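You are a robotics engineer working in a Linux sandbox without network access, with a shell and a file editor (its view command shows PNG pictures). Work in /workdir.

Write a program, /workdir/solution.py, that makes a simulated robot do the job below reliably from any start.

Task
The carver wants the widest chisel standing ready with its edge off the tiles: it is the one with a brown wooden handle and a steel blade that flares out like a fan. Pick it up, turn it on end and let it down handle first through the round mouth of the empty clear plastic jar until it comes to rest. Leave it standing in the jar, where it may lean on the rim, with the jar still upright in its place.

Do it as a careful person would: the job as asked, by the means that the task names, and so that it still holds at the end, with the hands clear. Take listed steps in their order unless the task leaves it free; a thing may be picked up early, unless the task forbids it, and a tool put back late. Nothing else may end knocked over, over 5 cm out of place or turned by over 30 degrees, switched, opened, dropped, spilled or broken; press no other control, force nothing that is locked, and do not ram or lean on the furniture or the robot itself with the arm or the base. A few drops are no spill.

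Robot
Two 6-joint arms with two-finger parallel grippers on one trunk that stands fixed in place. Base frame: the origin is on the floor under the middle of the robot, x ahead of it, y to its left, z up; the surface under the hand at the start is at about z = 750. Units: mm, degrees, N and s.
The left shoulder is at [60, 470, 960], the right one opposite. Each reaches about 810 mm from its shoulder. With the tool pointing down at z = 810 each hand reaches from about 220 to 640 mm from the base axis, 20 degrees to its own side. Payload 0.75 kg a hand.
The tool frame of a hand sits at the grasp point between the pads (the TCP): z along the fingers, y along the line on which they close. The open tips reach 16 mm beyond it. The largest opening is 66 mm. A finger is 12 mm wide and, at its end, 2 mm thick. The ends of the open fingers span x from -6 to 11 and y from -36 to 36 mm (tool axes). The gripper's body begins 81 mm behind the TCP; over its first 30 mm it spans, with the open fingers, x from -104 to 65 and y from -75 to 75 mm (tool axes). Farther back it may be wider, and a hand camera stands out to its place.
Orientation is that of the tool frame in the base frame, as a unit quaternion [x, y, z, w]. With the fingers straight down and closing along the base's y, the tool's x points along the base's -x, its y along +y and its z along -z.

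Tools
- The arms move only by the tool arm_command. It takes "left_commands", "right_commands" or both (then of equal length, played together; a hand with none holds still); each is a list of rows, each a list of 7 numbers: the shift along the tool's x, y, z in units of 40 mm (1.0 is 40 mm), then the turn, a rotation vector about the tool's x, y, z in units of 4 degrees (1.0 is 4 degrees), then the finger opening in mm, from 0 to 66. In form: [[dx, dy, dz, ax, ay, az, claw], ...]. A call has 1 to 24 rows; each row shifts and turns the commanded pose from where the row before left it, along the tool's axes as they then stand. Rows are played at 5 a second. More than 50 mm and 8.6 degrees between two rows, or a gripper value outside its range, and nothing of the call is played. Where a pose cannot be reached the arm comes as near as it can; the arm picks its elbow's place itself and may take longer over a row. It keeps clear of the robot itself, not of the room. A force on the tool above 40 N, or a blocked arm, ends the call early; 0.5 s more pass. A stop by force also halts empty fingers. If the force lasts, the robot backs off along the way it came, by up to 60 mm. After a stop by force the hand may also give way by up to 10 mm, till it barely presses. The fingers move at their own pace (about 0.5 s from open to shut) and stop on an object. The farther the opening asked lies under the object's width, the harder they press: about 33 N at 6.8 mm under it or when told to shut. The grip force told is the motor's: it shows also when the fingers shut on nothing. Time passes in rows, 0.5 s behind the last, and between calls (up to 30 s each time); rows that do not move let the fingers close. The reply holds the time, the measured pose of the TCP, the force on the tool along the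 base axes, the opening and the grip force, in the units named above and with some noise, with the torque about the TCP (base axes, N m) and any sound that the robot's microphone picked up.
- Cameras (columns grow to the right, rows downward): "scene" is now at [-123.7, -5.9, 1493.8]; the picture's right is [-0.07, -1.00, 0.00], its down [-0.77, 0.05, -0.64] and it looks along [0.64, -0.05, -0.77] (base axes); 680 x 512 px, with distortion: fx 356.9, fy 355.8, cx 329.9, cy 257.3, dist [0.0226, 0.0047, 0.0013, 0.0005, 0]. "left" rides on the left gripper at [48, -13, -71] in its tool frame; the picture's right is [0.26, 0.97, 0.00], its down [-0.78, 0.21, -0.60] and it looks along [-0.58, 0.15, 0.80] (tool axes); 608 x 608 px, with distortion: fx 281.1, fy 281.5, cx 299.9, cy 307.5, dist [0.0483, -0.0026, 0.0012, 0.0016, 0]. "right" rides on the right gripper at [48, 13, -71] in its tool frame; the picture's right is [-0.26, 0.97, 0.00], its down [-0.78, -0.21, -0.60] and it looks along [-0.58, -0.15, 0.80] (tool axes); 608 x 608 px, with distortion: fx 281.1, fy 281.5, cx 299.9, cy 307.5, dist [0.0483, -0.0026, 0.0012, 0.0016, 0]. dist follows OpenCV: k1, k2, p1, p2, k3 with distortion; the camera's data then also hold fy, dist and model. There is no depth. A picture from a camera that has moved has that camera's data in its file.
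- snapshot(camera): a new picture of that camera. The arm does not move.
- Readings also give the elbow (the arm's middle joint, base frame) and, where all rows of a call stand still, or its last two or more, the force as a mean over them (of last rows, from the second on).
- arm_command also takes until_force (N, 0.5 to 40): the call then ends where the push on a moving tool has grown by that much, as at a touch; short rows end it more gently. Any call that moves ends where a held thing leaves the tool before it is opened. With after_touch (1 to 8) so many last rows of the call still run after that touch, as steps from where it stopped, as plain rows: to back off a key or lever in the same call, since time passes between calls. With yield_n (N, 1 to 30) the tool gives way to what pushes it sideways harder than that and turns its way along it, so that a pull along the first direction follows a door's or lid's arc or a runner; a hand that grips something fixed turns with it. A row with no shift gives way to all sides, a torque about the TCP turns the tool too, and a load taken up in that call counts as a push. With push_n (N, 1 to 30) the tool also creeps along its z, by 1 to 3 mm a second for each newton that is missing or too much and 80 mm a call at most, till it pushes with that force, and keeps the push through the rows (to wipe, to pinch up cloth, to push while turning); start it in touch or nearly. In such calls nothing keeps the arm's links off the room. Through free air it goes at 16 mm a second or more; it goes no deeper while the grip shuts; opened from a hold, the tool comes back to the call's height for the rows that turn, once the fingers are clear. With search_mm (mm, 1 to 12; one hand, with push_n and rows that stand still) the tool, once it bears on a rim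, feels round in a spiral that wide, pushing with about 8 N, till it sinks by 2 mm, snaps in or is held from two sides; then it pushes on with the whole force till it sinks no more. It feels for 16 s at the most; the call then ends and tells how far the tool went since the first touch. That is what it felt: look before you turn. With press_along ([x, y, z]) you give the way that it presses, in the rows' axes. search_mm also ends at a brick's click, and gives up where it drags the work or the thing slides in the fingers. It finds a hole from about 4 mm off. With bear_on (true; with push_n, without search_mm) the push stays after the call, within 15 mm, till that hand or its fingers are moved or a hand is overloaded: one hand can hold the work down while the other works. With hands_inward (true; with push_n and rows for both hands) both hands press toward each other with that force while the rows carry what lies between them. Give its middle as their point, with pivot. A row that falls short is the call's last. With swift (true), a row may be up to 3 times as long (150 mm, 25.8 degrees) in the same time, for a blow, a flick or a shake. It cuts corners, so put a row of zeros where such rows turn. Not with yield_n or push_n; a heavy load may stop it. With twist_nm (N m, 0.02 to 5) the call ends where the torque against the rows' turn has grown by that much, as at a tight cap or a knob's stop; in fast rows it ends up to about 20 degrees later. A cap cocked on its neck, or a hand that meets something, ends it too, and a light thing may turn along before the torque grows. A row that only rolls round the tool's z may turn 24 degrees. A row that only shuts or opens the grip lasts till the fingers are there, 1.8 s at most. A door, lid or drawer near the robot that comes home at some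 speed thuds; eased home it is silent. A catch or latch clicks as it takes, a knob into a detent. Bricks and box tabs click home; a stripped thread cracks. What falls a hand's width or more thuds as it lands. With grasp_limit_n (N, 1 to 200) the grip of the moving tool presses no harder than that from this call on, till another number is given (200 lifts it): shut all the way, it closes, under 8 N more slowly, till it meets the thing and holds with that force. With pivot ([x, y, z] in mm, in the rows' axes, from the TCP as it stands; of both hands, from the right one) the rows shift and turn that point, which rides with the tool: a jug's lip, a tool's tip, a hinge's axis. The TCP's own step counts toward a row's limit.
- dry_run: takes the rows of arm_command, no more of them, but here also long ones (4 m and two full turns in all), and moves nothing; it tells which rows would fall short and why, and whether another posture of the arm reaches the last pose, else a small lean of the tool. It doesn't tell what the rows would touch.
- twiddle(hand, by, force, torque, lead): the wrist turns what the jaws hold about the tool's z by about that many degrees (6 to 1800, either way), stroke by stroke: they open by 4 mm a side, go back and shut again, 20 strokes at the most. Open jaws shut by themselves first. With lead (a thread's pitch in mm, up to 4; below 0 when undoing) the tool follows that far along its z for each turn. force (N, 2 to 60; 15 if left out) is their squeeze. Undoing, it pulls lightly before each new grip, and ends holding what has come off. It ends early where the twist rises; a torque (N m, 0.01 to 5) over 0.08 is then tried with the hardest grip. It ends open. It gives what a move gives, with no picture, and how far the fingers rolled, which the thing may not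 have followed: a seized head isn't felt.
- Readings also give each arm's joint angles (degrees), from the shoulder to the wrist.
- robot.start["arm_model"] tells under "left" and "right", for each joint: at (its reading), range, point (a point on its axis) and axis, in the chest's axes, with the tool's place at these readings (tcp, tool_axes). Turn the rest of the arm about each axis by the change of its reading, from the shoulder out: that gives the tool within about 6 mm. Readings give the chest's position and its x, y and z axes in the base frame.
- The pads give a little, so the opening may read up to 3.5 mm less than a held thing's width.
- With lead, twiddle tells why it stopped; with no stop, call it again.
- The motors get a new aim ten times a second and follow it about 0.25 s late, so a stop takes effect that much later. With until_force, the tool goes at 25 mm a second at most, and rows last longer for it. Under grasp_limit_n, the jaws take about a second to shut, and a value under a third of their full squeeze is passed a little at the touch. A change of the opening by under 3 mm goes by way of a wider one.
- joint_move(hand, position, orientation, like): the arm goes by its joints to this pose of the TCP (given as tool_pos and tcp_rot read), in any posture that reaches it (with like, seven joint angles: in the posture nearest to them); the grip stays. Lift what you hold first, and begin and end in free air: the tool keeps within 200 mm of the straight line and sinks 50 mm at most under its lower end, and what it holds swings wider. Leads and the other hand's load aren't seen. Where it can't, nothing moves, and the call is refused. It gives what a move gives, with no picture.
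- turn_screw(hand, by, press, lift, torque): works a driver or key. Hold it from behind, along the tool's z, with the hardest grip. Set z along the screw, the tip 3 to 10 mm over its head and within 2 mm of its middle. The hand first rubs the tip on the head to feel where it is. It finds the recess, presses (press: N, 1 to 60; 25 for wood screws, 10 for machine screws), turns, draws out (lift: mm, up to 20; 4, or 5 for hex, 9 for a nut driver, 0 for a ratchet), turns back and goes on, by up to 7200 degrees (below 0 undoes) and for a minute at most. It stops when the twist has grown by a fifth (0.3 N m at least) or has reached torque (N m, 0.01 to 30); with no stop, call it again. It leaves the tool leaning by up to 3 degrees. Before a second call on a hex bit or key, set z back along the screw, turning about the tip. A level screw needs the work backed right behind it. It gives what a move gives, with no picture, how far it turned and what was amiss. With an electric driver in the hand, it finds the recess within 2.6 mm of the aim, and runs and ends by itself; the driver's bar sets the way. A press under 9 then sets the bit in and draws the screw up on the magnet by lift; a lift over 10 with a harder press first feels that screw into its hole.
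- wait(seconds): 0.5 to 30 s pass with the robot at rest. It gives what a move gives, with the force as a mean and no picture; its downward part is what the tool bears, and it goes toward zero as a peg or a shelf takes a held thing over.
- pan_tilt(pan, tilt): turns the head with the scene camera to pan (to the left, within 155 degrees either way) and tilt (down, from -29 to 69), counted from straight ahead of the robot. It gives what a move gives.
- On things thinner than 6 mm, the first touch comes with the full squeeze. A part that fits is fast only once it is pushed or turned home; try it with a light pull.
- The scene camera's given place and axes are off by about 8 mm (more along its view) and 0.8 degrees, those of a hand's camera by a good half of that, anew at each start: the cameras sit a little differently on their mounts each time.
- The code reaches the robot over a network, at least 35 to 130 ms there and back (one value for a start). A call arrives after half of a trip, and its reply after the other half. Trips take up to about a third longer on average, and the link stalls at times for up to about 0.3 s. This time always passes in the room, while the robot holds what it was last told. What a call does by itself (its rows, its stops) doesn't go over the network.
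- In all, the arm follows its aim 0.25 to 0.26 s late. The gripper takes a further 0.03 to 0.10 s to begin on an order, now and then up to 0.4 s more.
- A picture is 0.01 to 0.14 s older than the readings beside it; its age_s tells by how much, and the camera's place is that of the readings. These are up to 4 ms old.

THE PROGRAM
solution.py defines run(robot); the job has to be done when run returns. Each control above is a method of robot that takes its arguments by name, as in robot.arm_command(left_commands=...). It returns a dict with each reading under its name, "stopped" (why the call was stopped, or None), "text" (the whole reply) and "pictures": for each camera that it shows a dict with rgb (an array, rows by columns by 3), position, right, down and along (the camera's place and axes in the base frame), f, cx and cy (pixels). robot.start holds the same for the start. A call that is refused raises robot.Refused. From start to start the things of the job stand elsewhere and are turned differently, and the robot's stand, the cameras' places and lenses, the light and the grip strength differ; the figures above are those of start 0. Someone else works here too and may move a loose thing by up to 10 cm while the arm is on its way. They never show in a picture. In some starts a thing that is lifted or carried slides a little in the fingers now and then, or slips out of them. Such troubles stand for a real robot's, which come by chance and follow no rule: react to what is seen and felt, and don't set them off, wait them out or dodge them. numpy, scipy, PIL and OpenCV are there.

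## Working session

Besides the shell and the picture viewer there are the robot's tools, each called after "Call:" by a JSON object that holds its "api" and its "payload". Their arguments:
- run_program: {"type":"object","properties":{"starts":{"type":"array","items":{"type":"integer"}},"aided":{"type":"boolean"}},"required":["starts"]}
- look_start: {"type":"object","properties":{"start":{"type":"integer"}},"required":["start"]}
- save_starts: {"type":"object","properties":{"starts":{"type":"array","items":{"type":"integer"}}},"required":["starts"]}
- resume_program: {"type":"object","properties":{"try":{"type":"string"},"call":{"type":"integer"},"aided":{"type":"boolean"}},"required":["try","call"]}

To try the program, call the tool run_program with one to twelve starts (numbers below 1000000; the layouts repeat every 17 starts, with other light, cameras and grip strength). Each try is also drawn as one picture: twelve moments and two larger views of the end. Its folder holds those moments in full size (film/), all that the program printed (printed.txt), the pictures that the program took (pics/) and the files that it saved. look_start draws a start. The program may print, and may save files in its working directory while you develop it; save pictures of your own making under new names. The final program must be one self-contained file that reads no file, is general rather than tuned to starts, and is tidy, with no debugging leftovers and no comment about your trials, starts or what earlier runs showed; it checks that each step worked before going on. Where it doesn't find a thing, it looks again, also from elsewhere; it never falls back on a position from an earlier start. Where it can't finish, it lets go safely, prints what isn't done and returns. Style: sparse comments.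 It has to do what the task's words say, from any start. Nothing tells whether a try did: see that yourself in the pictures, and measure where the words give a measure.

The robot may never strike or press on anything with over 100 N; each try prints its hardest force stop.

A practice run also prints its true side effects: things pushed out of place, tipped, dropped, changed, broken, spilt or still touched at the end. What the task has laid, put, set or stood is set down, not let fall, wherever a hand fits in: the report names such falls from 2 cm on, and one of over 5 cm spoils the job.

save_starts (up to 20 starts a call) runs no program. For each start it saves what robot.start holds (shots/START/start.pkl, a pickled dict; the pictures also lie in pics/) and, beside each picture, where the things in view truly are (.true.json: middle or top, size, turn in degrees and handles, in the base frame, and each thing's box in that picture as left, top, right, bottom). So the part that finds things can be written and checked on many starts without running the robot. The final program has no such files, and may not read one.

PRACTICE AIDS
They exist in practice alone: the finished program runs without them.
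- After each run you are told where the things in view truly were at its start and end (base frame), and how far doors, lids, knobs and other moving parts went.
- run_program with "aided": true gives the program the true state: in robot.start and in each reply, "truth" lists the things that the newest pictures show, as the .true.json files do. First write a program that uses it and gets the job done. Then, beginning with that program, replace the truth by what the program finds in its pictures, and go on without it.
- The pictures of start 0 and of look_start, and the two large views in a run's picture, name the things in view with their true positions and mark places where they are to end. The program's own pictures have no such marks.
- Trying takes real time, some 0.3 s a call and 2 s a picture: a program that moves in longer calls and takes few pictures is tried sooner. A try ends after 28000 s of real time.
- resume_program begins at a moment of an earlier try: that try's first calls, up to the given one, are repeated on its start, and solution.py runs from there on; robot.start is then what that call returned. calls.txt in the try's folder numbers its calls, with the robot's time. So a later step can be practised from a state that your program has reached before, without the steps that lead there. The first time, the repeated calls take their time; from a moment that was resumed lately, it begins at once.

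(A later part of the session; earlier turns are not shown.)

```bash
cd /workdir/dev; cat main.py
```

```text
"""Stand the fan-bladed chisel, handle down, in the clear jar. Units: mm, degrees, N."""
import itertools

import cv2
import numpy as np
from scipy.spatial.transform import Rotation
np.set_printoptions(precision=1, suppress=True, linewidth=200)  #D
LOG = []  #D

X, Y, UP = np.eye(3)
TABLE, AXIS_Z, FLOOR, RIM = 750., 759.5, 753., 844.
LENGTH, GRIP_AT = 177., 97.
TIP = np.array([2.6, 0, 16])
OPEN = 66
SIDES = {'left': -1, 'right': 1}


class Setback(Exception):
    """A step did not work out; the job is taken up again from a fresh look."""


def turn(vector):
    return Rotation.from_rotvec(vector, degrees=True).as_matrix()


def rotvec(R):
    return Rotation.from_matrix(R).as_rotvec(degrees=True)


def about_y(angle):
    c, s = np.cos(np.radians(angle)), np.sin(np.radians(angle))
    return np.array([[c, 0, s], [0, 1, 0], [-s, 0, c]])


def about_z(angle):
    c, s = np.cos(np.radians(angle)), np.sin(np.radians(angle))
    return np.array([[c, -s, 0], [s, c, 0], [0, 0, 1]])


def angle(y, x):
    return np.degrees(np.arctan2(y, x))


def norm(v):
    return np.linalg.norm(v, axis=-1)


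def unit(v):
    return v / (norm(v)[..., None] + 1e-9)


# ---- Pictures ----

def blur(image, sigma):
    return cv2.GaussianBlur(image, (0, 0), sigma)


def lookup(image, uv):
    rows = np.asarray(uv, np.float32).reshape(-1, uv.shape[-2], 2)
    return cv2.remap(image, rows, None, cv2.INTER_LINEAR).reshape(uv.shape[:-1] + image.shape[2:])


def edge_maps(rgb, seen):
    """Per pixel: the direction of a colour edge, as a double angle, and the way in which it gets paler."""
    r, g, b = cv2.split(blur(np.log(rgb.astype(np.float32) + 20), .8))
    dy, dx = np.gradient(cv2.merge([(r + g + b) / 3, 2.5 * (g - r), 2 * (b - g)]), axis=(0, 1))
    size = np.sqrt((dx * dx + dy * dy).sum(-1)) + 1e-6
    crest = (size / cv2.dilate(size, np.ones((3, 3)))) ** 2 * seen
    edge = crest / (size * (size + .04))
    pale = crest / (np.hypot(dx[..., 1], dy[..., 1]) + .04)
    maps = [(dx * dx - dy * dy).sum(-1) * edge, 2 * (dx * dy).sum(-1) * edge, dx[..., 1] * pale, dy[..., 1] * pale]
    return np.stack(maps, -1).astype(np.float32)


def probes(uv, weights):
    """Where the pieces of an outline lie in a picture, and what each expects of the edge maps there."""
    x, y = np.moveaxis(unit(uv[..., 1, :] - uv[..., 0, :]), -1, 0)
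    edge, pale = weights.T / weights[:, 0].sum()
    return uv.mean(-2), np.stack([edge * (y * y - x * x), -2 * edge * x * y, pale * y, -pale * x], -1)


class View:
    def __init__(self, picture):
        self.rgb, self.at = picture['rgb'], np.array(picture['position'], float)
        self.axes = Rotation.from_matrix(np.array([picture[k] for k in ('right', 'down', 'along')]).T).as_matrix()
        self.f = np.array([picture['f'], picture.get('fy', picture['f'])])
        self.centre = np.array([picture['cx'], picture['cy']])
        self.dist = picture.get('dist', np.zeros(5))
        self.seen = np.ones(self.rgb.shape[:2], np.float32)
        self.maps = {}

    def project(self, points):
        q = (points - self.at) @ self.axes
        x, y = np.moveaxis(q[..., :2] / np.maximum(q[..., 2:], 1), -1, 0)
        k1, k2, p1, p2, k3 = self.dist
        r = np.minimum(x * x + y * y, 4)
        u = x * k + 2 * p1 * x * y + p2 * (r + 2 * x * x)
        v = y * k + 2 * p2 * x * y + p1 * (r + 2 * y * y)
        return np.stack([u, v], -1) * self.f + self.centre

    def match(self, pieces, weights, scale):
        if not self.maps:
            self.maps[0] = edge_maps(self.rgb, self.seen)
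        if scale not in self.maps:
            self.maps[scale] = blur(self.maps[0], scale) * (.5 + scale)
        uv, expected = probes(self.project(pieces), weights)
        return (lookup(self.maps[scale], uv) * expected).sum((-1, -2))


def evolve(score, spread, scales, draws, tries=1, size=72):
    """Differential evolution from coarse to fine; every second try starts round the best so far."""
    rng, best = np.random.default_rng(0), (None, -np.inf)
    for n in range(tries):
        pool = rng.normal(size=(draws, len(spread))) * spread
        if n % 2:
            pool = best[0] + .4 * pool
        for scale in scales[n % 2:]:
            scores = score(pool, scale)
            keep = np.argsort(-scores)[:size]
            pool, scores = pool[keep], scores[keep]
            for _ in range(14):
                a, b = pool[rng.integers(size, size=(2, size))]
                lead = pool[np.argsort(-scores)[rng.integers(size // 6, size=size)]]
                new = pool + rng.uniform(.2, .9, (size, 1)) * (lead - pool + a - b)
                new += rng.normal(size=pool.shape) * spread * .004 * scale
                gained = score(new, scale)
                won = gained > scores
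                pool[won], scores[won] = new[won], gained[won]
        if scores.max() > best[1]:
            best = pool[scores.argmax()], scores.max()
    return best


# ---- Outlines of the chisel, the jar and the fingers ----

def chain(corners, counts):
    c = np.array(corners, float)
    points = np.concatenate([np.linspace(a, b, n, endpoint=False) for a, b, n in zip(c, c[1:], counts)] + [c[-1:]])
    return np.stack([points[:-1], points[1:]], 1)


def arc(x, radius, start, end, n):
    angles = np.radians(np.linspace(start, end, n + 1))
    radius /= np.cos((angles[1] - angles[0]) / 2)
    return chain([(x, radius * np.cos(a), radius * np.sin(a)) for a in angles], [1] * n)


def mirrored(pieces):
    return np.concatenate([pieces, pieces[:, ::-1] * [1, -1, 1]])


def outline(*parts):
    """Joins parts, each with its weight as an edge and its weight for being paler inside."""
    return np.concatenate([p[0] for p in parts]), np.concatenate([[p[1:]] * len(p[0]) for p in parts])


def placed(pieces, origin, axes):
    return np.moveaxis(np.tensordot(axes, pieces, (-1, -1)), -3, -1) + origin[..., None, None, :]


HANDLE = outline((mirrored(chain([(2, -9.8, 0), (48, -9.9, 0), (94, -9, 0)], [4, 5])), 1, .5),
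                 (mirrored(chain([(94, -8.5, 0), (104.4, -8.5, 0)], [2])), 1, .3),
                 (arc(0, 8.9, 20, 160, 4), 1, .5), (arc(94, 8.5, 15, 165, 5), .8, 0),
                 (arc(104.4, 8.5, 15, 165, 5), .5, 0), (mirrored(arc(104.4, 8.5, 180, 240, 2)), 1, 0))
BLADE = outline((mirrored(chain([(109, -3, 1.5), (124.5, -3, 1.5), (172, -14.1, 1.5), (177, -15, 1)], [3, 8, 1])), 1, 1),
                (chain([(172, -14.1, 1.5), (172, 14.1, 1.5)], [4]), .7, .3),
                (chain([(177, -15, 1), (177, 15, 1)], [4]), 1, .5))
CHISEL_WEIGHTS = np.concatenate([HANDLE[1], BLADE[1]])
JAR, JAR_WEIGHTS = outline((arc(0, 40.3, 0, 360, 24), 1, 1), (arc(0, 36.2, 360, 0, 24), .6, .6),
                           (arc(-92, 36, 0, 360, 24), .8, .8))
JAR = JAR[..., [1, 2, 0]]
FINGER = chain([(-19.8, 5.7, -28), (-2.7, .6, 16), (7.9, .6, 16), (12.1, 15.4, -10)], [17, 5, 11])
FINGER_SHADE = chain([(18.9, 120, -52), (18.9, 39, -52), (7.9, .6, 16), (-2.7, .6, 16), (-33, 9.6, -62),
                      (-33, 120, -62)], [12] * 5)[:, 0]


class Chisel:
    """The middle of the butt, and axes: x toward the edge, z across the flat of the blade."""

    def __init__(self, butt, axes, score=0.):
        self.butt, self.axes, self.score = butt, axes, score
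        self.along = axes[..., 0]

    def point(self, s):
        return self.butt + s * self.along

    def moved(self, p, R):
        return Chisel(p + R @ self.butt, R @ self.axes, self.score)

    def seen_from(self, p, R):
        return self.moved(-R.T @ p, R.T)

    def outline(self, eye):
        side = unit(np.cross(eye - self.butt, self.along))
        facing = np.stack([self.along, side, np.cross(self.along, side)], -1)
        return np.concatenate([placed(HANDLE[0], self.butt, facing), placed(BLADE[0], self.butt, self.axes)], -3)

    def fitted(self, view, spread, scales=(6, 3, 1.5, .8), draws=4000, tries=4, pale=1., prior=.003):
        """The best match nearby. spread: the grip's shift up, across and into the picture; roll, pitch and yaw."""
        spread, weights = np.array(spread, float), CHISEL_WEIGHTS * [1, pale]
        ray = unit(self.point(GRIP_AT) - view.at)
        across = unit(np.cross(ray, self.along))
        ways = np.array([np.cross(ray, across), across, ray])

        def varied(x):
            axes = self.axes @ turn(x[..., 3:] * [0, 1, 1]) @ turn(x[..., 3:] * X)
            return self.point(GRIP_AT) + x[..., :3] @ ways - GRIP_AT * axes[..., 0], axes

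        def score(x, scale):
            return view.match(Chisel(*varied(x)).outline(view.at), weights, scale) - prior * norm(x / spread) ** 2

        x, best = evolve(score, spread, scales, draws, tries)
        return Chisel(*varied(x), best)


def lying(middle, yaw):
    axes = about_z(yaw)
    return Chisel(middle - axes[:, 0] * LENGTH / 2, axes)


def likeness(view, chisel):
    """The outline's score, plus how far there is a grey fan at one end and a browner handle at the other."""
    s, y = np.meshgrid(np.arange(-14, 188, 2.), np.arange(-22, 23, 2.))
    shape = blur((abs(y) < np.interp(s, [0, 105, 106, 124, 177], [9, 9, 3, 3, 15], 0, 0)).astype(np.float32), 1)
    across = unit(np.cross(UP, chisel.along))
    rgb = lookup(view.rgb, view.project(chisel.point(s[..., None]) + y[..., None] * across)).astype(float)
    logs = np.log(rgb + 20)
    brown = logs[..., 0] - logs[..., 2]

    def agrees(values, part):
        return unit(values - values.mean()) @ unit(shape[part] - shape[part].mean())

    fan, handle = s > 110, s < 100
    colours = logs[handle] - logs[handle].mean(0)
    wood = colours @ np.linalg.lstsq(colours, shape[handle], rcond=None)[0]
    form = agrees(rgb[fan, 2], fan) + agrees(-brown[fan], fan) + agrees(wood, handle)
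    blade_tint, handle_tint = (np.median(brown[(shape > .8) & part]) for part in (s > 135, s < 90))
    return chisel.score + form / 4 + 2 * np.clip(handle_tint - blade_tint - .15, -.15, 0) + min(.25 - blade_tint, 0)


def chisel_candidates(view, count, step=3., reach=34):
    """Slides the outline, at every heading, over a top view of the bench."""
    grid = np.stack(np.meshgrid(np.arange(110, 700, step), np.arange(600, -520, -step), [AXIS_Z]), -1)[:, :, 0]
    uv = view.project(grid)
    seen = cv2.erode((lookup(view.seen, uv) > .99).astype(np.float32), np.ones((5, 5)))
    top = lookup(blur(view.rgb, .35 * step * view.f[0] / (view.at[2] - TABLE)), uv)
    maps = cv2.split(blur(edge_maps(top, seen), 1))
    best, yaws = np.zeros(seen.shape), np.zeros(seen.shape)
    for yaw in range(0, 360, 4):
        pieces = lying(np.zeros(3), yaw).outline(UP * 1000)
        at, expected = probes(pieces[..., :2] * [1, -1] / step + reach, CHISEL_WEIGHTS)
        kernel = np.zeros((2 * reach + 1, 2 * reach + 1, 4), np.float32)
        np.add.at(kernel, tuple(at.round().astype(int).T[::-1]), expected)
        score = sum(cv2.filter2D(m, -1, k) for m, k in zip(maps, cv2.split(kernel)))
        yaws[score > best] = yaw
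        best = np.maximum(best, score)
    for _ in range(count):
        i = np.unravel_index(best.argmax(), best.shape)
        yield lying(grid[i], yaws[i])
        best[norm(grid - grid[i]) < 20] = 0


def find_chisel(view, expected=None):
    """The most chisel-like thing lying in the picture, with its likeness."""
    if view.at[2] > 1300:
        found = [c.fitted(view, [4, 4, 3, 15, .5, 3], (1.5, .7), 200, 1) for c in chisel_candidates(view, 14)]
    else:
        found = [c.fitted(view, [6, 6, 16, 15, 3.5, 3], draws=2000, tries=2) for c in chisel_candidates(view, 5)]
        if expected:
            found.append(expected.fitted(view, [16, 16, 18, 15, 3.5, 4]))
    return max(((c, likeness(view, c)) for c in found), key=lambda f: f[1])


def fit_jar(view, mouth, spread, lean=2.5, scales=(4, 2, .8), draws=4000, tries=3):
    """The middle of the jar's mouth near a guess, with the score of its outline."""
    spread = np.array([*spread, lean, lean], float)

    def score(x, scale):
        pieces = placed(JAR, mouth + x[:, :3], turn(x[:, [3, 4, 4]] * [1, 1, 0]))
        return view.match(pieces, JAR_WEIGHTS, scale) - .004 * norm(x / spread) ** 2

    x, best = evolve(score, spread, scales, draws, tries)
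    return mouth + x[:3], best


def find_jar(view):
    far = view.at[2] > 1300
    grid = np.stack(np.meshgrid(np.arange(200, 660, 5.), np.arange(-520, 420, 5.), [RIM]), -1).reshape(-1, 3)
    scores = np.concatenate([view.match(placed(JAR, part, np.eye(3)), JAR_WEIGHTS, 1.5 if far else 3)
                             for part in np.array_split(grid, 8)])
    found = []
    for _ in range(5):
        guess = grid[scores.argmax()]
        scores[norm(grid - guess) < 25] = -1
        found.append(fit_jar(view, guess, [4, 4, 4], 1, (1.5, .7), 200, 1) if far else fit_jar(view, guess, [7, 7, 9]))
    return max(found, key=lambda f: f[1])


def clutter(view, points):
    """The share of the points that the picture does not show in front of bare red tile."""
    rgb = lookup(view.rgb, view.project(points)[None])[0] + 10.
    return np.mean((rgb[:, 0] < 1.25 * rgb[:, 1]) | (rgb[:, 0] < 60))


def fit_mount(view, p, R, pictures):
    """How far the hand camera sits off its given place, from the outline of the open fingers."""
    pieces = placed(mirrored(FINGER + Y * OPEN / 2), p, R)
    red = np.mean([np.log(rgb + 30.) @ [2, 0, -1] for rgb in pictures], 0).astype(np.float32)
    red = {k: blur(red, .6 * k) for k in (3, 1.5, 1)}

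    def score(x, k):
        uv = view.project(pieces - (x @ R.T)[:, None, None])
        out = unit(uv[:, :, 1] - uv[:, :, 0])[..., ::-1] * [k, -k]
        contrast = lookup(red[k], uv.mean(2) + out) - lookup(red[k], uv.mean(2) - out)
        return np.tanh(contrast / 1.5).mean(1) - norm(x) ** 2 / 13000

    return evolve(score, np.full(3, 5.), list(red), 8000, 2)[0]


# ---- Kinematics and planning ----

UPPER_ARM, FOREARM, HAND, ELBOW_OFFSET = 305.8, 300., 199.7, 11.2
JOINT_LOW, JOINT_HIGH = np.array([[-167, -96, 28, -168, 16, -170], [167, 62, 166, 168, 120, 170]])
HAND_POINTS = np.array(
    [(a * min(10.3 - .33 * z, 28), b * (27 - .2 * z), z) for z in (16, 0, -20, -50, -75) for a in (-1, 1) for b in (-1, 1)]
    + list(itertools.product((-27, 27), (-75, -38, 0, 38, 75), (-80, -110)))
    + list(itertools.product((45, 66), (-25, 25), (-64, -82)))
    + [(x, y, z) for x, z in ((-104, -108), (-88, -83), (-60, -95), (-70, -130)) for y in (-35, 0, 35)]
    + list(itertools.product((-32, 32), (-32, 32), (-150, -200, -230))))
PLATFORM_X, PLATFORM_Z = 176., 833.
PITCHES = 28, 22, 16, 10, 0, -12
STYLES = list(itertools.product(PITCHES, (0, 8, -8, 15, -15), (0, 6, -6)))
DETOUR = 45
HOVER, NEAR = np.array([[25, 0, -140], [28, 0, -45]])


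def shoulder(side):
    return np.array([60., -470 * SIDES[side], 960])


def forward(side, q):
    sign = SIDES[side]
    base = about_z(sign * q[0])
    forearm = base @ about_y(q[1] + q[2])
    R = forearm @ about_z(sign * q[3]) @ about_y(q[4]) @ about_z(sign * q[5])
    elbow = shoulder(side) + UPPER_ARM * base @ about_y(q[1] + ELBOW_OFFSET)[:, 2]
< truncated lines 349-515 >
... [[*map(float, row), float(self.claw)] for row in rows[i:i + 24]]
            reply = self.robot.arm_command(**{self.side + '_commands': commands})
            self.read(reply)
            LOG.append(dict(kind='move', r={k: v for k, v in reply.items() if k != 'pictures'}, rows=commands, side=self.side))  #D
            if self.holding and (self.width < 1.5 or 'left the tool' in str(reply['stopped'])):
                self.holding = False
                raise Setback('the chisel slipped out of the fingers')
            if reply['stopped']:
                raise Setback('the arm stopped: ' + reply['stopped'])

    def follow(self, poses, step=30., swing=6.):
        """Rows are relative, so starting from the measured pose also takes out the arm's sag."""
        rows, p, R = [], self.p, self.R
        for goal, axes in poses:
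            shift, twist = goal - p, rotvec(R.T @ axes)
            n = int(max(norm(shift) / step, norm(twist) / swing)) + 1
            for _ in range(n):
                rows.append([*(R.T @ shift / n / 40), *(twist / n / 4)])
                R = R @ turn(twist / n)
            p = goal
        self.play(rows)

    def go(self, p, R, step=20., within=3.):
        for n in range(6):
            self.follow([(p, R)], step)
            if norm(self.p - p) < within:
                break
        if n > 2: print('   go', n + 1, self.p - p)  #D

    def shift(self, by, step=20.):
        self.follow([(self.p + by, self.R)], step)

    def rise(self, by):
        """The joints stick on turning back, so the first step is a long one."""
        goal = self.p[2] + by
        for _ in range(4):
            self.shift(UP * (goal - self.p[2] + 18), 40)
            if self.p[2] > goal - 4:
                return
        raise Setback('the hand could not be raised')

    def grip(self, opening):
        self.claw = opening
        self.play(np.zeros((3, 6)))

    def travel(self, p, R, load=None):
        """Goes by the joints, first up and last down as far as is needed to pass over what stands on the bench."""
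        points = np.vstack([HAND_POINTS] + ([load.butt, load.point(LENGTH)] if load else []))
        for height in range(900, 1150, 25):
            ends = [np.r_[place[:2], max(place[2], height)] for place in (self.p, p)]
            a, b = self.q if height <= self.p[2] else inverse(self.side, ends[0], self.R), inverse(self.side, ends[1], R)
            if a is None or b is None:
                continue
            path = [forward(self.side, q) for q in np.linspace(a, b, int(abs(b - a).max() / 5) + 2)]
            if min((points @ axes[2] + place[2]).min() for place, axes in path) > RIM + 25:
                self.follow(path, 45, 8)
                return self.go(p, R, within=8)
        raise Setback('no clear way for the arm was found')

    def park(self):
        place = np.array([300, -520 * SIDES[self.side], 1050.])
        if norm(self.p - place) > 30:
            self.travel(place, about_y(180))

    def touch_down(self, expected, slack):
        """Lowers the hand until it stops following, near the expected height, then eases the push off."""
        behind = 0
        while self.p[2] > expected - slack:
            before = self.p[2]
            self.shift(-3 * UP)
            behind = behind + 1 if before - self.p[2] < .9 else 0
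            print(f'{self.p[2] - expected:.1f}/{self.support:.0f}', end=' ')  #D
            if behind >= (2 if self.p[2] < expected + slack / 2 else 5) or (behind and self.support > 28):
                self.shift(UP * min(3 * behind + 1, 10))
                print('touch', round(self.p[2] - expected, 1), self.support)  #D
                return
        raise Setback('nothing was felt under the hand')

    def look(self):
        picture = self.robot.snapshot(camera=self.side)
        LOG.append(dict(kind='pic', cam=self.side, pic=picture['pictures'][self.side], truth=picture.get('truth'), time=self.time, w=self.width))  #D
        view = View(picture['pictures'][self.side])
        self.R = view.axes @ self.eye_axes.T
        self.p = view.at - self.R @ self.eye
        if self.width > OPEN - 1 and len(self.finger_pictures) < 4:
            self.finger_pictures.append(view.rgb)
            self.mount = fit_mount(view, self.p, self.R, self.finger_pictures)
        view.at += self.R @ self.mount
        for sign in (1, -1):
            shade = view.project((FINGER_SHADE + Y * self.width / 2) * [1, sign, 1] @ self.R.T + self.p)
            cv2.fillPoly(view.seen, [shade.round().astype(np.int32)], 0)
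        view.seen = cv2.erode(view.seen, np.ones((7, 7)))
        LOG[-1].update(p=self.p, R=self.R, mount=self.mount, fits=[])  #D
        return view


def note(tag, arm=None, **fits):  #D
    e = [e for e in LOG if e['kind'] == 'pic'][-1]; e['tag'] = tag; text = f'[{e["time"]:.0f}] {tag}'  #D
    for k, v in fits.items():  #D
        if isinstance(v, Chisel):  #D
            e['fits'].append(('chisel', v.butt, v.axes)); t = v.seen_from(arm.p, arm.R) if arm else v  #D
            text += f' {k} s={v.score:.2f} grip={t.point(GRIP_AT) - TIP * bool(arm)} ' + (f'pitch={angle(-t.along[2], t.along[0]):.0f} skew={angle(t.along[1], 1):.1f}' if arm else f'yaw={angle(v.along[1], v.along[0]):.0f}')  #D
        else:  #D
            if k == 'mouth': e['fits'].append(('jar', v))  #D
            text += f' {k}={round(float(v), 2) if np.isscalar(v) else v}'  #D
    print(text)  #D


# ---- The job ----

class Job:
    def __init__(self, robot):
        self.robot, self.arms = robot, {side: Arm(robot, side) for side in SIDES}
        self.arm = self.overview = self.chisel = self.mouth = self.held = None

    def scene(self):
        picture = self.robot.snapshot(camera='scene')
        LOG.append(dict(kind='pic', cam='scene', pic=picture['pictures']['scene'], truth=picture.get('truth'), time=max(a.time for a in self.arms.values()), fits=[]))  #D
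        return View(picture['pictures']['scene'])

    def views(self):
        """Pictures of the bench: from the head, then from either hand."""
        for arm in self.arms.values():
            arm.park()
        self.robot.pan_tilt(pan=0, tilt=55)
        yield self.scene()
        for side, y in (('left', 300), ('left', 80), ('right', -200)):
            for x, pitch in ((330, 198), (380, 172)):
                self.arms[side].travel(np.array([x, y, 1030.]), about_y(pitch))
                yield self.arms[side].look()
            if y < 100:
                self.arms[side].park()

    def survey(self):
        chisel, jar = (None, 0), (None, 0)
        for n, view in enumerate(self.views()):
            if n == 0:
                self.overview = view
            if chisel[1] < 1.15:
                chisel = max(chisel, find_chisel(view), key=lambda f: f[1])
            if jar[1] < .55:
                jar = max(jar, find_jar(view), key=lambda f: f[1])
            note('survey', chisel=chisel[0], like=chisel[1], mouth=jar[0], js=jar[1])  #D
            if chisel[1] >= 1.15 and jar[1] >= .55:
                break
        if chisel[1] < .9 or jar[1] < .45:
            raise Setback('the %s was not found' % ('chisel' if chisel[1] < .9 else 'jar'))
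        self.chisel, self.mouth = chisel[0], jar[0]

    def hover(self):
        """Brings a hand over the chisel, planning anew if a close look finds it elsewhere."""
        for _ in range(4):
            side, style, direct = plan(self.chisel, self.mouth)
            self.arm = arm = self.arms[side]
            next(other for other in self.arms.values() if other is not arm).park()
            p, R = grasp_pose(self.chisel, style)
            arm.travel(p + R @ HOVER, R)
            found, like = find_chisel(arm.look(), self.chisel)
            note('hover', arm, chisel=found, like=like, mount=arm.mount)  #D
            if like < 1:
                raise Setback('the chisel is no longer where it was seen')
            before, self.chisel = self.chisel, found
            if norm(found.point(GRIP_AT) - before.point(GRIP_AT)) < 45 and found.along @ before.along > .98:
                return style, direct
        raise Setback('the chisel keeps turning up elsewhere')

    def track(self, spread):
        self.chisel = self.chisel.fitted(self.arm.look(), spread, prior=.005)
        note('track', self.arm, chisel=self.chisel, at=self.chisel.point(GRIP_AT))  #D
        if self.chisel.score < .5:
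            raise Setback('the chisel is no longer where it was seen')

    def pick(self, style):
        arm = self.arm
        for way in ((HOVER + NEAR) / 2, NEAR):
            p, R = grasp_pose(self.chisel, style)
            arm.go(p + R @ way, R)
            self.track([5, 5, 10, 8, 3, 2])
        arm.claw = 44
        for _ in range(4):
            arm.go(self.chisel.point(GRIP_AT) - R @ TIP + UP * 4, R, 12, 2)
            self.track([3, 3, 1.2, 3, 1.5, 1])
            off = self.chisel.point(GRIP_AT) - arm.p - arm.R @ TIP
            if norm(off[:2]) < 3 and off[2] > -9:
                break
        if norm(off[:2]) > 6:
            raise Setback('the hand could not be lined up with the chisel')
        arm.grip(25)
        arm.touch_down(arm.p[2] + off[2] - 6, 14)
        self.track([3, 3, 1.2, 3, 1.5, 1])  #D
        pitch = pitch_of(self.chisel.seen_from(arm.p, arm.R))
        arm.grip(0)
        if not 14 < arm.width < 21:
            raise Setback('the fingers did not close on the handle')
        arm.holding, self.held = True, nominal_hold(pitch)
        arm.shift(UP * 50, 10)
        self.check_hold(arm.look())
        arm.shift(UP * (900 - arm.p[2]))

    def check_hold(self, view):
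        """Follows the chisel in the fingers; a slide is believed only if it explains the picture clearly better."""
        arm = self.arm
        before = self.held.moved(arm.p, arm.R)
        near = before.fitted(view, [1, 1, .5, 4, 1.5, .7], pale=.4, prior=.005)
        far = before.fitted(view, [3, 1.2, 2, 15, 12, 1.5], (8, 4, 2, .8), tries=6, pale=.4, prior=.005)
        self.held = (far if far.score > near.score + .06 else near).seen_from(arm.p, arm.R)
        note('hold', arm, held=self.held.moved(arm.p, arm.R), near=near.score, far=far.score, w=arm.width)  #D

    def lay_down(self):
        arm = self.arm
        if self.held.moved(arm.p, arm.R).butt[2] < RIM + 20:
            arm.rise(RIM + 30 - self.held.moved(arm.p, arm.R).butt[2])
        chisel, style = resting_pose(arm.side, self.held, self.mouth, self.overview, arm.p)
        R = grasp_pose(chisel, style)[1]
        p = chisel.point(GRIP_AT) - R @ self.held.point(GRIP_AT)
        arm.travel(p + UP * 130, R, self.held)
        arm.go(p + UP * 22, R)
        arm.touch_down(p[2], 26)
        self.let_go()

    def let_go(self):
        arm = self.arm
        arm.holding = False
        arm.grip(max(arm.claw, 36))
        if arm.p[2] < 900:
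            arm.rise(min(900 - arm.p[2], 40))
            arm.shift(UP * max(900 - arm.p[2], 0))
        arm.grip(OPEN)

    def reach_jar(self):
        """Turns the chisel on end and finds the jar's mouth from above; returns the heading of the hand."""
        arm = self.arm
        for _ in range(4):
            cost, heading = best_placing(placings(arm.side, self.held, self.mouth), arm.q)
            print('placing', round(min(cost, 999)), heading)  #D
            if heading is None or pitch_of(self.held) < 0:
                raise Setback('the hand cannot bring the chisel into the jar as it holds it')
            R = upright_turn(self.held, heading)
            arm.travel(look_place(arm.side, self.held, R, self.mouth), R, self.held)
            view = arm.look()
            self.check_hold(view)
            mouth, score = fit_jar(view, np.r_[self.mouth[:2], RIM], [18, 18, 7], tries=5)
            note('look', mouth=mouth, js=score, was=self.mouth)  #D
            if score > .42:
                self.mouth = mouth
                return heading
            self.mouth = self.find_jar_again()
        raise Setback('the jar was not found under the hand')

    def find_jar_again(self):
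        arm = self.arm
        mouth, score = find_jar(self.scene())
        note('again', mouth=mouth, js=score)  #D
        if score < .55:
            arm.travel(np.array([330, -400 * SIDES[arm.side], 960.]), about_y(170), self.held)
            mouth, score = find_jar(self.scene())
            note('again', mouth=mouth, js=score)  #D
        if score < .5:
            raise Setback('the jar was not found')
        return mouth

    def line_up(self, heading):
        """Centres the butt just over the mouth; False if the jar is no longer seen there."""
        arm = self.arm
        for height in (40, 18, 18, 18):
            R = upright_turn(self.held, heading)
            arm.go(over_jar(self.held, R, self.mouth, height), R)
            view = arm.look()
            self.check_hold(view)
            self.mouth, score = fit_jar(view, self.mouth, [5, 5, 3])
            off = norm((over_jar(self.held, arm.R, self.mouth, 0) - arm.p)[:2])
            note('line', mouth=self.mouth, js=score, off=off)  #D
            if score < .25:
                return False
            if height < 20 and off < 6:
                break
        return off < 10

    def stand_in_jar(self):
        arm = self.arm
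        if not any(self.line_up(self.reach_jar()) for _ in range(3)):
            raise Setback('the chisel could not be lined up with the jar')
        R = arm.R
        for height in (-20, -50, -75):
            arm.follow([(over_jar(self.held, R, self.mouth, height), R)], 10)
        arm.touch_down(over_jar(self.held, R, self.mouth, FLOOR - RIM)[2], 22)
        self.check_hold(arm.look())  #D
        arm.holding = False
        arm.grip(30)
        arm.rise(12)
        arm.grip(50)
        arm.shift(retreat(R) - UP * 12, 10)
        arm.look(); note('back')  #D
        arm.claw = OPEN
        arm.shift(UP * 50)
        arm.look(); note('end')  #D
        arm.park()
        self.scene(); note('end')  #D

    def attempt(self):
        self.survey()
        style, direct = self.hover()
        self.pick(style)
        if direct:
            self.stand_in_jar()
        else:
            self.lay_down()
        return direct

    def recover(self):
        for _ in range(3):
            try:
                if self.arm:
                    self.lay_down() if self.arm.holding else self.let_go()
                return
            except Setback as setback:
                print('Setback:', setback)


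def run(robot):
    try: return run_(robot)  #D
    finally: __import__('pickle').dump(LOG, open('log2.pkl', 'wb'))  #D
def run_(robot):  #D
    job = Job(robot)
    for _ in range(8):
        try:
            if job.attempt():
                print('The chisel stands in the jar.')
                return
        except Setback as setback:
            print('Setback:', setback)
            job.recover()
    print('Not done: the chisel is not standing in the jar.')
```

```bash
cd /workdir/dev; cat build.py; cat t23.py; cat see2.py; cat trace.py; cat t25.py; ls /workdir /workdir/runs
```

```text
import sys,re
L=open('/workdir/dev/main.py').read().split('\n')
if 'debug' not in sys.argv: L=[l for l in L if not l.endswith('#D')]
s=re.sub(r'\n{4,}','\n\n\n','\n'.join(L))
open('/workdir/solution.py','w').write(s); compile(s,'s','exec'); print(len(L),'lines')
from main import *
import main,data,time
main.print=lambda *a,**k:None
rng=np.random.default_rng(0)
for i,s,T in data.shots():
    if i>16: break
    c,j=data.tr(T); o=[]; m0=np.r_[j,RIM]; ch=lying(np.r_[c['centre'][:2],AXIS_Z],c['yaw']); P=plan(ch,m0)
    if not P[2]:
        t=time.time(); r=resting_pose(P[0],nominal_hold(P[1][0]),m0,View(s['pictures']['scene']),ch.point(97)); print('rest',r[0].point(88.5),r[0].along,plan(r[0],m0),time.time()-t)
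    for what in ('noise','chisel','jar'):
      k=''
      for _ in range(8):
        a=rng.uniform(0,360); d=about_z(a)[:,0]*rng.uniform(40,100)
        e=rng.normal(size=(2,3))*[9,9,0]
        ch=lying(np.r_[c['centre'][:2],AXIS_Z]+e[0]+d*(what=='chisel'),c['yaw']+rng.normal()*(20 if what=='chisel' else 2)); m=m0+e[1]+d*(what=='jar')
        if min(ch.butt[0],ch.point(177)[0])<150: continue
        try: k+='.' if plan(ch,m)[2] else 'r'
        except Setback: k+='X'
      o.append(k)
    print(i,P,o)
import sys,pickle,glob
from main import *
from data import montage
from see import draw
def load(run): return pickle.load(open(glob.glob(f'/workdir/runs/{run}*/log2.pkl')[-1],'rb'))
def tile(e,S=380,crop=True):
    v=View(e['pic'])
    if e['cam']!='scene': v.at=v.at+e['R']@e['mount']
    im=(255*(v.rgb/255.)**.75).astype(np.uint8)
    for f in e.get('fits',[]):
        im=draw(v,Chisel(f[1],f[2]).outline(v.at) if f[0]=='chisel' else placed(JAR,f[1],np.eye(3)),k=1,im=im)
    im=im[90:390,180:480] if e['cam']=='scene' else (im[40:540,54:554] if crop else im)
    im=cv2.resize(im,(S,S),interpolation=cv2.INTER_AREA); cv2.putText(im,f"{e['time']:.0f} {e.get('tag')}",(4,S-8),0,.5,(0,255,255),1); return im
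if __name__=='__main__':
    T=[]
    for a in sys.argv[1:]:
        run,_,sel=a.partition(':'); P=[e for e in load(run) if e['kind']=='pic']
        if sel: P=[P[int(i)] for i in sel.split(',')]
        T+=[tile(e,380 if len(P)<=12 else 300) for e in P]
    S=min(t.shape[0] for t in T); montage([cv2.resize(t,(S,S)) for t in T],1520//S)
import sys
from see2 import *
from data import tr
run=sys.argv[1]; t0=float(sys.argv[2]) if len(sys.argv)>2 else 0; t1=float(sys.argv[3]) if len(sys.argv)>3 else 1e9
for e in load(run):
    if e['kind']=='pic':
        if t0<=e['time']<=t1 and e['truth']:
            c,j=tr(e['truth']); print('   PIC',e['time'],e.get('tag'),c and (c['centre'],c['tilt'],c['foot_top_z']),j)
    elif t0<=e['r']['time']<=t1:
        r=e['r'];h=e['side']; c,j=tr(r.get('truth',[])); print(r['time'],h[0],len(e['rows']),r[h+'_tool_pos'],r[h+'_force'],r[h+'_grip_width'],np.delete(r[h+'_joint angles'],2).round(),r['stopped'] or '',[v for k,v in r.items() if 'sound' in k or 'hear' in k] or '')
from see2 import *
def mk(e):
    v=View(e['pic']); v.at=v.at+e['R']@e['mount']
    for sign in (1, -1):
        shade = v.project((FINGER_SHADE + Y * e['w'] / 2) * [1, sign, 1] @ e['R'].T + e['p'])
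        cv2.fillPoly(v.seen, [shade.round().astype(np.int32)], 0)
    v.seen = cv2.erode(v.seen, np.ones((7, 7))); return v
if __name__=='__main__':
  T=[]
  for run in ('009_start1','009_start4'):
    P=[e for e in load(run) if e['kind']=='pic']
    for e in (P[4],P[6]):
        v=mk(e); c=Chisel(*e['fits'][0][1:]); ray=unit(c.point(GRIP_AT)-v.at); o=[]
        for d in (-12,-9,-6,-3,0,3):
            best=None
            def varied(x):
                axes = c.axes @ turn(x[..., 2:] * [0, 1, 1]) @ turn(x[..., 2:] * X)
                a=unit(np.cross(ray,UP)); b=np.cross(ray,a)
                return c.point(GRIP_AT)+ray*d + x[..., :1]*a+x[...,1:2]*b - GRIP_AT * axes[..., 0], axes
            x,s=evolve(lambda x,k:v.match(Chisel(*varied(x)).outline(v.at),CHISEL_WEIGHTS,k),np.array([1,1,4,2,1.]),(3,1.5,.8),2000,4); o.append(round(s,2))
        print(run,e['tag'],np.array(o)*100)
        im=draw(v,c.outline(v.at),k=2.4); x0=230 if run[-1]=='1' else 180; T.append(im[:860,int(x0*2.4):int(x0*2.4)+380+60])
  montage(T,4)
/workdir:
dev
m0.jpg
m0.png
m1.jpg
m1.png
m2.png
pics
runs
shots
solution.py
start0

/workdir/runs:
002_start0
003_start0
004_start0
005_start0
006_start1
006_start2
006_start4
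006_start5
006_start6
006_start8
009_start1
009_start4
010_start1
```

```bash
cd /workdir/dev; sed -n 345,520p main.py
```

```text
    forearm = base @ about_y(q[1] + q[2])
    R = forearm @ about_z(sign * q[3]) @ about_y(q[4]) @ about_z(sign * q[5])
    elbow = shoulder(side) + UPPER_ARM * base @ about_y(q[1] + ELBOW_OFFSET)[:, 2]
    return elbow + FOREARM * forearm[:, 2] + HAND * R[:, 2], R


def inverse(side, p, R):
    """The joint angles for a pose of the tool, or None where it is out of easy reach."""
    sign, wrist = SIDES[side], p - HAND * R[:, 2] - shoulder(side)
    cos = (wrist @ wrist - UPPER_ARM ** 2 - FOREARM ** 2) / (2 * UPPER_ARM * FOREARM)
    if abs(cos) > 1:
        return None
    sin, heading = np.sqrt(1 - cos ** 2), angle(wrist[1], wrist[0])
    lean = angle(norm(wrist[:2]), wrist[2]) - angle(FOREARM * sin, UPPER_ARM + FOREARM * cos)
    M = (about_z(heading) @ about_y(lean + angle(sin, cos))).T @ R
    q = np.array([sign * heading, lean - ELBOW_OFFSET, angle(sin, cos) + ELBOW_OFFSET, sign * angle(M[1, 2], M[0, 2]),
                  angle(norm(M[:2, 2]), M[2, 2]), sign * angle(M[2, 1], -M[2, 0])])
    return q if (JOINT_LOW < q).all() and (q < JOINT_HIGH).all() else None


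def postures(side, poses):
    """Joint angles along nearby poses, or None where one is out of reach or the wrist would have to unwind."""
    qs = [inverse(side, *pose) for pose in poses]
    if any(q is None for q in qs) or np.ptp(qs, axis=0).max() > 100:
        return None
    return np.array(qs)


def strain(qs):
    """Grows as the arm nears a stretched or folded elbow, a straight wrist or a joint's end."""
    over = [50 - qs[:, 2], qs[:, 2] - 145, 35 - qs[:, 4], qs[:, 4] - 112, abs(qs[:, 3]) - 155, abs(qs[:, 5]) - 158]
    return np.maximum(np.max(over, 1), 0).sum() / 2


def corner_gap(beside, above):
    return np.where((beside > 0) & (above > 0), np.hypot(beside, above), np.maximum(beside, above)).min()


def platform_gap(points):
    return corner_gap(points[:, 0] - PLATFORM_X, points[:, 2] - PLATFORM_Z)


def jar_gap(points, mouth):
    return corner_gap(norm(points[:, :2] - mouth[:2]) - 40, points[:, 2] - RIM)


def grasp_pose(chisel, style):
    """The tool over the ferrule with its fingertips on the tiles, leaning back toward the blade."""
    pitch, roll, skew = style
    across = unit(np.cross(chisel.along, UP))
    R = np.array([chisel.along, across, np.cross(chisel.along, across)]).T
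    R = R @ about_z(skew) @ turn(X * roll) @ about_y(-pitch)
    return chisel.point(GRIP_AT) - UP * 7 - R @ TIP, R


def nominal_hold(pitch):
    chisel = lying(np.zeros(3), 0)
    return chisel.seen_from(*grasp_pose(chisel, (pitch, 0, 0)))


def pitch_of(held):
    return angle(-held.along[2], held.along[0])


def upright_turn(held, heading):
    """The tool's axes with the held chisel on end, or as near to that as keeps the hand off the bench."""
    return about_z(heading) @ about_y(90 + np.clip(pitch_of(held), 22, 65)) @ about_z(180)


def over_jar(held, R, mouth, height):
    """The tool's place with the butt so far above the mouth and the part below the rim centred."""
    middle = held.point(max(-height / 2, 0))
    return np.r_[mouth[:2] - (R @ middle)[:2], mouth[2] + height - (R @ held.butt)[2]]


def look_place(side, held, R, mouth):
    """A place from which the hand camera sees the jar through the gap between the fingers."""
    return over_jar(held, R, mouth, 45) + unit(R[:, 2] * [1, 1, 0]) * 10 + R[:, 1] * 22 * SIDES[side]


def retreat(R):
    return UP * 30 - R[:, 2] * 70


def placings(side, held, mouth):
    """(cost, heading, posture for the look) for each heading from which that arm can stand the chisel in the jar."""
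    found, mouth = [], np.r_[mouth[:2], RIM]
    for heading in range(-180, 180, 10):
        R = upright_turn(held, heading)
        down = over_jar(held, R, mouth, FLOOR - RIM)
        places = [look_place(side, held, R, mouth), over_jar(held, R, mouth, 40), down, down + retreat(R)]
        qs = postures(side, [(p, R) for p in places])
        gap = platform_gap(HAND_POINTS @ R.T + down)
        if qs is not None and gap > 20:
            found.append((strain(qs[:3]) + max(60 - gap, 0) / 4, heading, qs[0]))
    return found


def best_placing(options, q):
    return min(((cost + abs(look - q).sum() / 50, heading) for cost, heading, look in options), default=(np.inf, None))


def grasps(side, chisel, mouth, styles):
    """(cost, style, posture) for each way in which that arm can take the lying chisel."""
    chisel = lying(np.r_[chisel.point(LENGTH / 2)[:2], AXIS_Z], angle(chisel.along[1], chisel.along[0]))
    for style in styles:
        p, R = grasp_pose(chisel, style)
        qs = postures(side, [(p + way, R) for way in (0, R @ NEAR, R @ HOVER, UP * 130)])
        if qs is not None:
            points = np.vstack([HAND_POINTS, HAND_POINTS + NEAR]) @ R.T + p
            gap = min(platform_gap(points), jar_gap(points, mouth) - 5)
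            if gap > 6:
                yield norm(np.subtract(style, STYLES[0])) + strain(qs[:1]) + max(22 - gap, 0), style, qs[3]


def plan(chisel, mouth):
    """(side, style, whether that arm can go on to the jar) for the easiest way to take the chisel."""
    found = []
    for side in SIDES:
        options = {pitch: placings(side, nominal_hold(pitch), mouth) for pitch in PITCHES if pitch > 8}
        for cost, style, q in grasps(side, chisel, mouth, STYLES):
            onward = best_placing(options.get(style[0], []), q)[0]
            found.append((cost + min(onward, DETOUR), side, style, onward < DETOUR))
    if not found:
        raise Setback('the chisel lies out of reach')
    print('plan', min(found))  #D
    return min(found)[1:]


def resting_pose(side, held, mouth, view, origin):
    """Where that arm can lay the chisel on bare tiles, if possible so that it can go from there into the jar."""
    able = [other for other in SIDES if best_placing(placings(other, nominal_hold(PITCHES[0]), mouth), 0)[0] < DETOUR]
    strip = np.array(list(itertools.product(range(-20, 200, 10), range(-40, 41, 10), [0])))
    best = np.inf, None
    for x, y, yaw in itertools.product(range(300, 460, 40), range(-280, 300, 40), range(0, 360, 20)):
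        chisel = lying(np.array([x, y, AXIS_Z]), yaw)
        ground = strip @ chisel.axes.T + chisel.butt
        style = pitch_of(held), 0, 0
        mine = [g[0] for g in grasps(side, chisel, mouth, [style])] if jar_gap(ground, mouth) > 20 else []
        if mine:
            onward = min((g[0] for other in able for g in grasps(other, chisel, mouth, STYLES[:1])), default=DETOUR)
            cost = mine[0] + onward + 100 * clutter(view, ground) + norm(chisel.point(GRIP_AT) - origin) / 40
            if cost < best[0]:
                best = cost, (chisel, style)
    if best[1] is None:
        raise Setback('there is no place to lay the chisel down')
    print('rest', round(best[0]), best[1][0].point(88.5), best[1][0].along, able)  #D
    return best[1]


# ---- Motion ----

class Arm:
    def __init__(self, robot, side):
        self.robot, self.side, self.claw, self.holding = robot, side, OPEN, False
        self.read(robot.start)
        view = View(robot.start['pictures'][side])
        self.eye, self.eye_axes = self.R.T @ (view.at - self.p), self.R.T @ view.axes
        self.finger_pictures, self.mount = [view.rgb], np.zeros(3)

    def read(self, reply):
        self.p = np.array(reply[self.side + '_tool_pos'], float)
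        self.R = Rotation.from_quat(reply[self.side + '_tcp_rot']).as_matrix()
        self.q = np.delete(reply[self.side + '_joint angles'], 2)
        self.width, self.support = reply[self.side + '_grip_width'], reply[self.side + '_force'][2]
        self.time = reply['time']  #D

    def play(self, rows):
        for i in range(0, len(rows), 24):
            commands = [[*map(float, row), float(self.claw)] for row in rows[i:i + 24]]
            reply = self.robot.arm_command(**{self.side + '_commands': commands})
            self.read(reply)
            LOG.append(dict(kind='move', r={k: v for k, v in reply.items() if k != 'pictures'}, rows=commands, side=self.side))  #D
            if self.holding and (self.width < 1.5 or 'left the tool' in str(reply['stopped'])):
                self.holding = False
                raise Setback('the chisel slipped out of the fingers')
```

```bash
cd /workdir; ls -la runs/010_start1; cat runs/010_start1/printed.txt 2>/dev/null | head -50; ls -la solution.py; cat dev/data.py
```

```text
total 2472
drwxr-xr-x  4 agent agent    4096 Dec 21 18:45 .
drwxr-xr-x 15 agent agent    4096 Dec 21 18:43 ..
-rw-r--r--  1 agent agent     797 Jan  1  1970 calls.txt
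drwxr-xr-x  2 agent agent    4096 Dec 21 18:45 film
-rw-r--r--  1 agent agent 1372240 Jan  1  1970 film.png
-rw-r--r--  1 agent agent 1123318 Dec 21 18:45 log2.pkl
drwxr-xr-x  2 agent agent    4096 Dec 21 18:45 pics
-rw-r--r--  1 agent agent      38 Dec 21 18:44 printed.txt
-rw-r--r--  1 agent agent     607 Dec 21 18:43 solution.py
[ 26.   25.3 103.3 101.7  53.5  52.1]
-rw-r--r-- 1 agent agent 37469 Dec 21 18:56 solution.py
import pickle,json,glob,os
from mv import *
def shots():
    for i in sorted(int(d) for d in os.listdir('/workdir/shots')):
        s=pickle.load(open(f'/workdir/shots/{i}/start.pkl','rb'))
        T=sum((json.load(open(f'/workdir/shots/{i}/pics/000_{c}.true.json'))['things'] for c in ('scene','left','right')),[])
        yield i,s,T
def tr(T):
    c=[t for t in T if 'chisel' in t['name'] and 'centre' in t]; j=[t.get('top',t.get('centre')) for t in T if 'jar' in t['name']]
    return (c[0] if c else None),(np.array(j[0][:2]) if j else None)
def logs(pat='*'):
    for f in sorted(glob.glob(f'/workdir/runs/{pat}/log.pkl')):
        for e in pickle.load(open(f,'rb')): yield f.split('/')[-2],e
def montage(tiles,W,name='m0.jpg'):
    from PIL import Image
    h,w=tiles[0].shape[:2]; M=np.zeros((h*((len(tiles)+W-1)//W),w*W,3),np.uint8)
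    for k,t in enumerate(tiles): M[(k//W)*h:(k//W)*h+t.shape[0],(k%W)*w:(k%W)*w+t.shape[1]]=t
    Image.fromarray(M).save('/workdir/'+name,quality=92)
```

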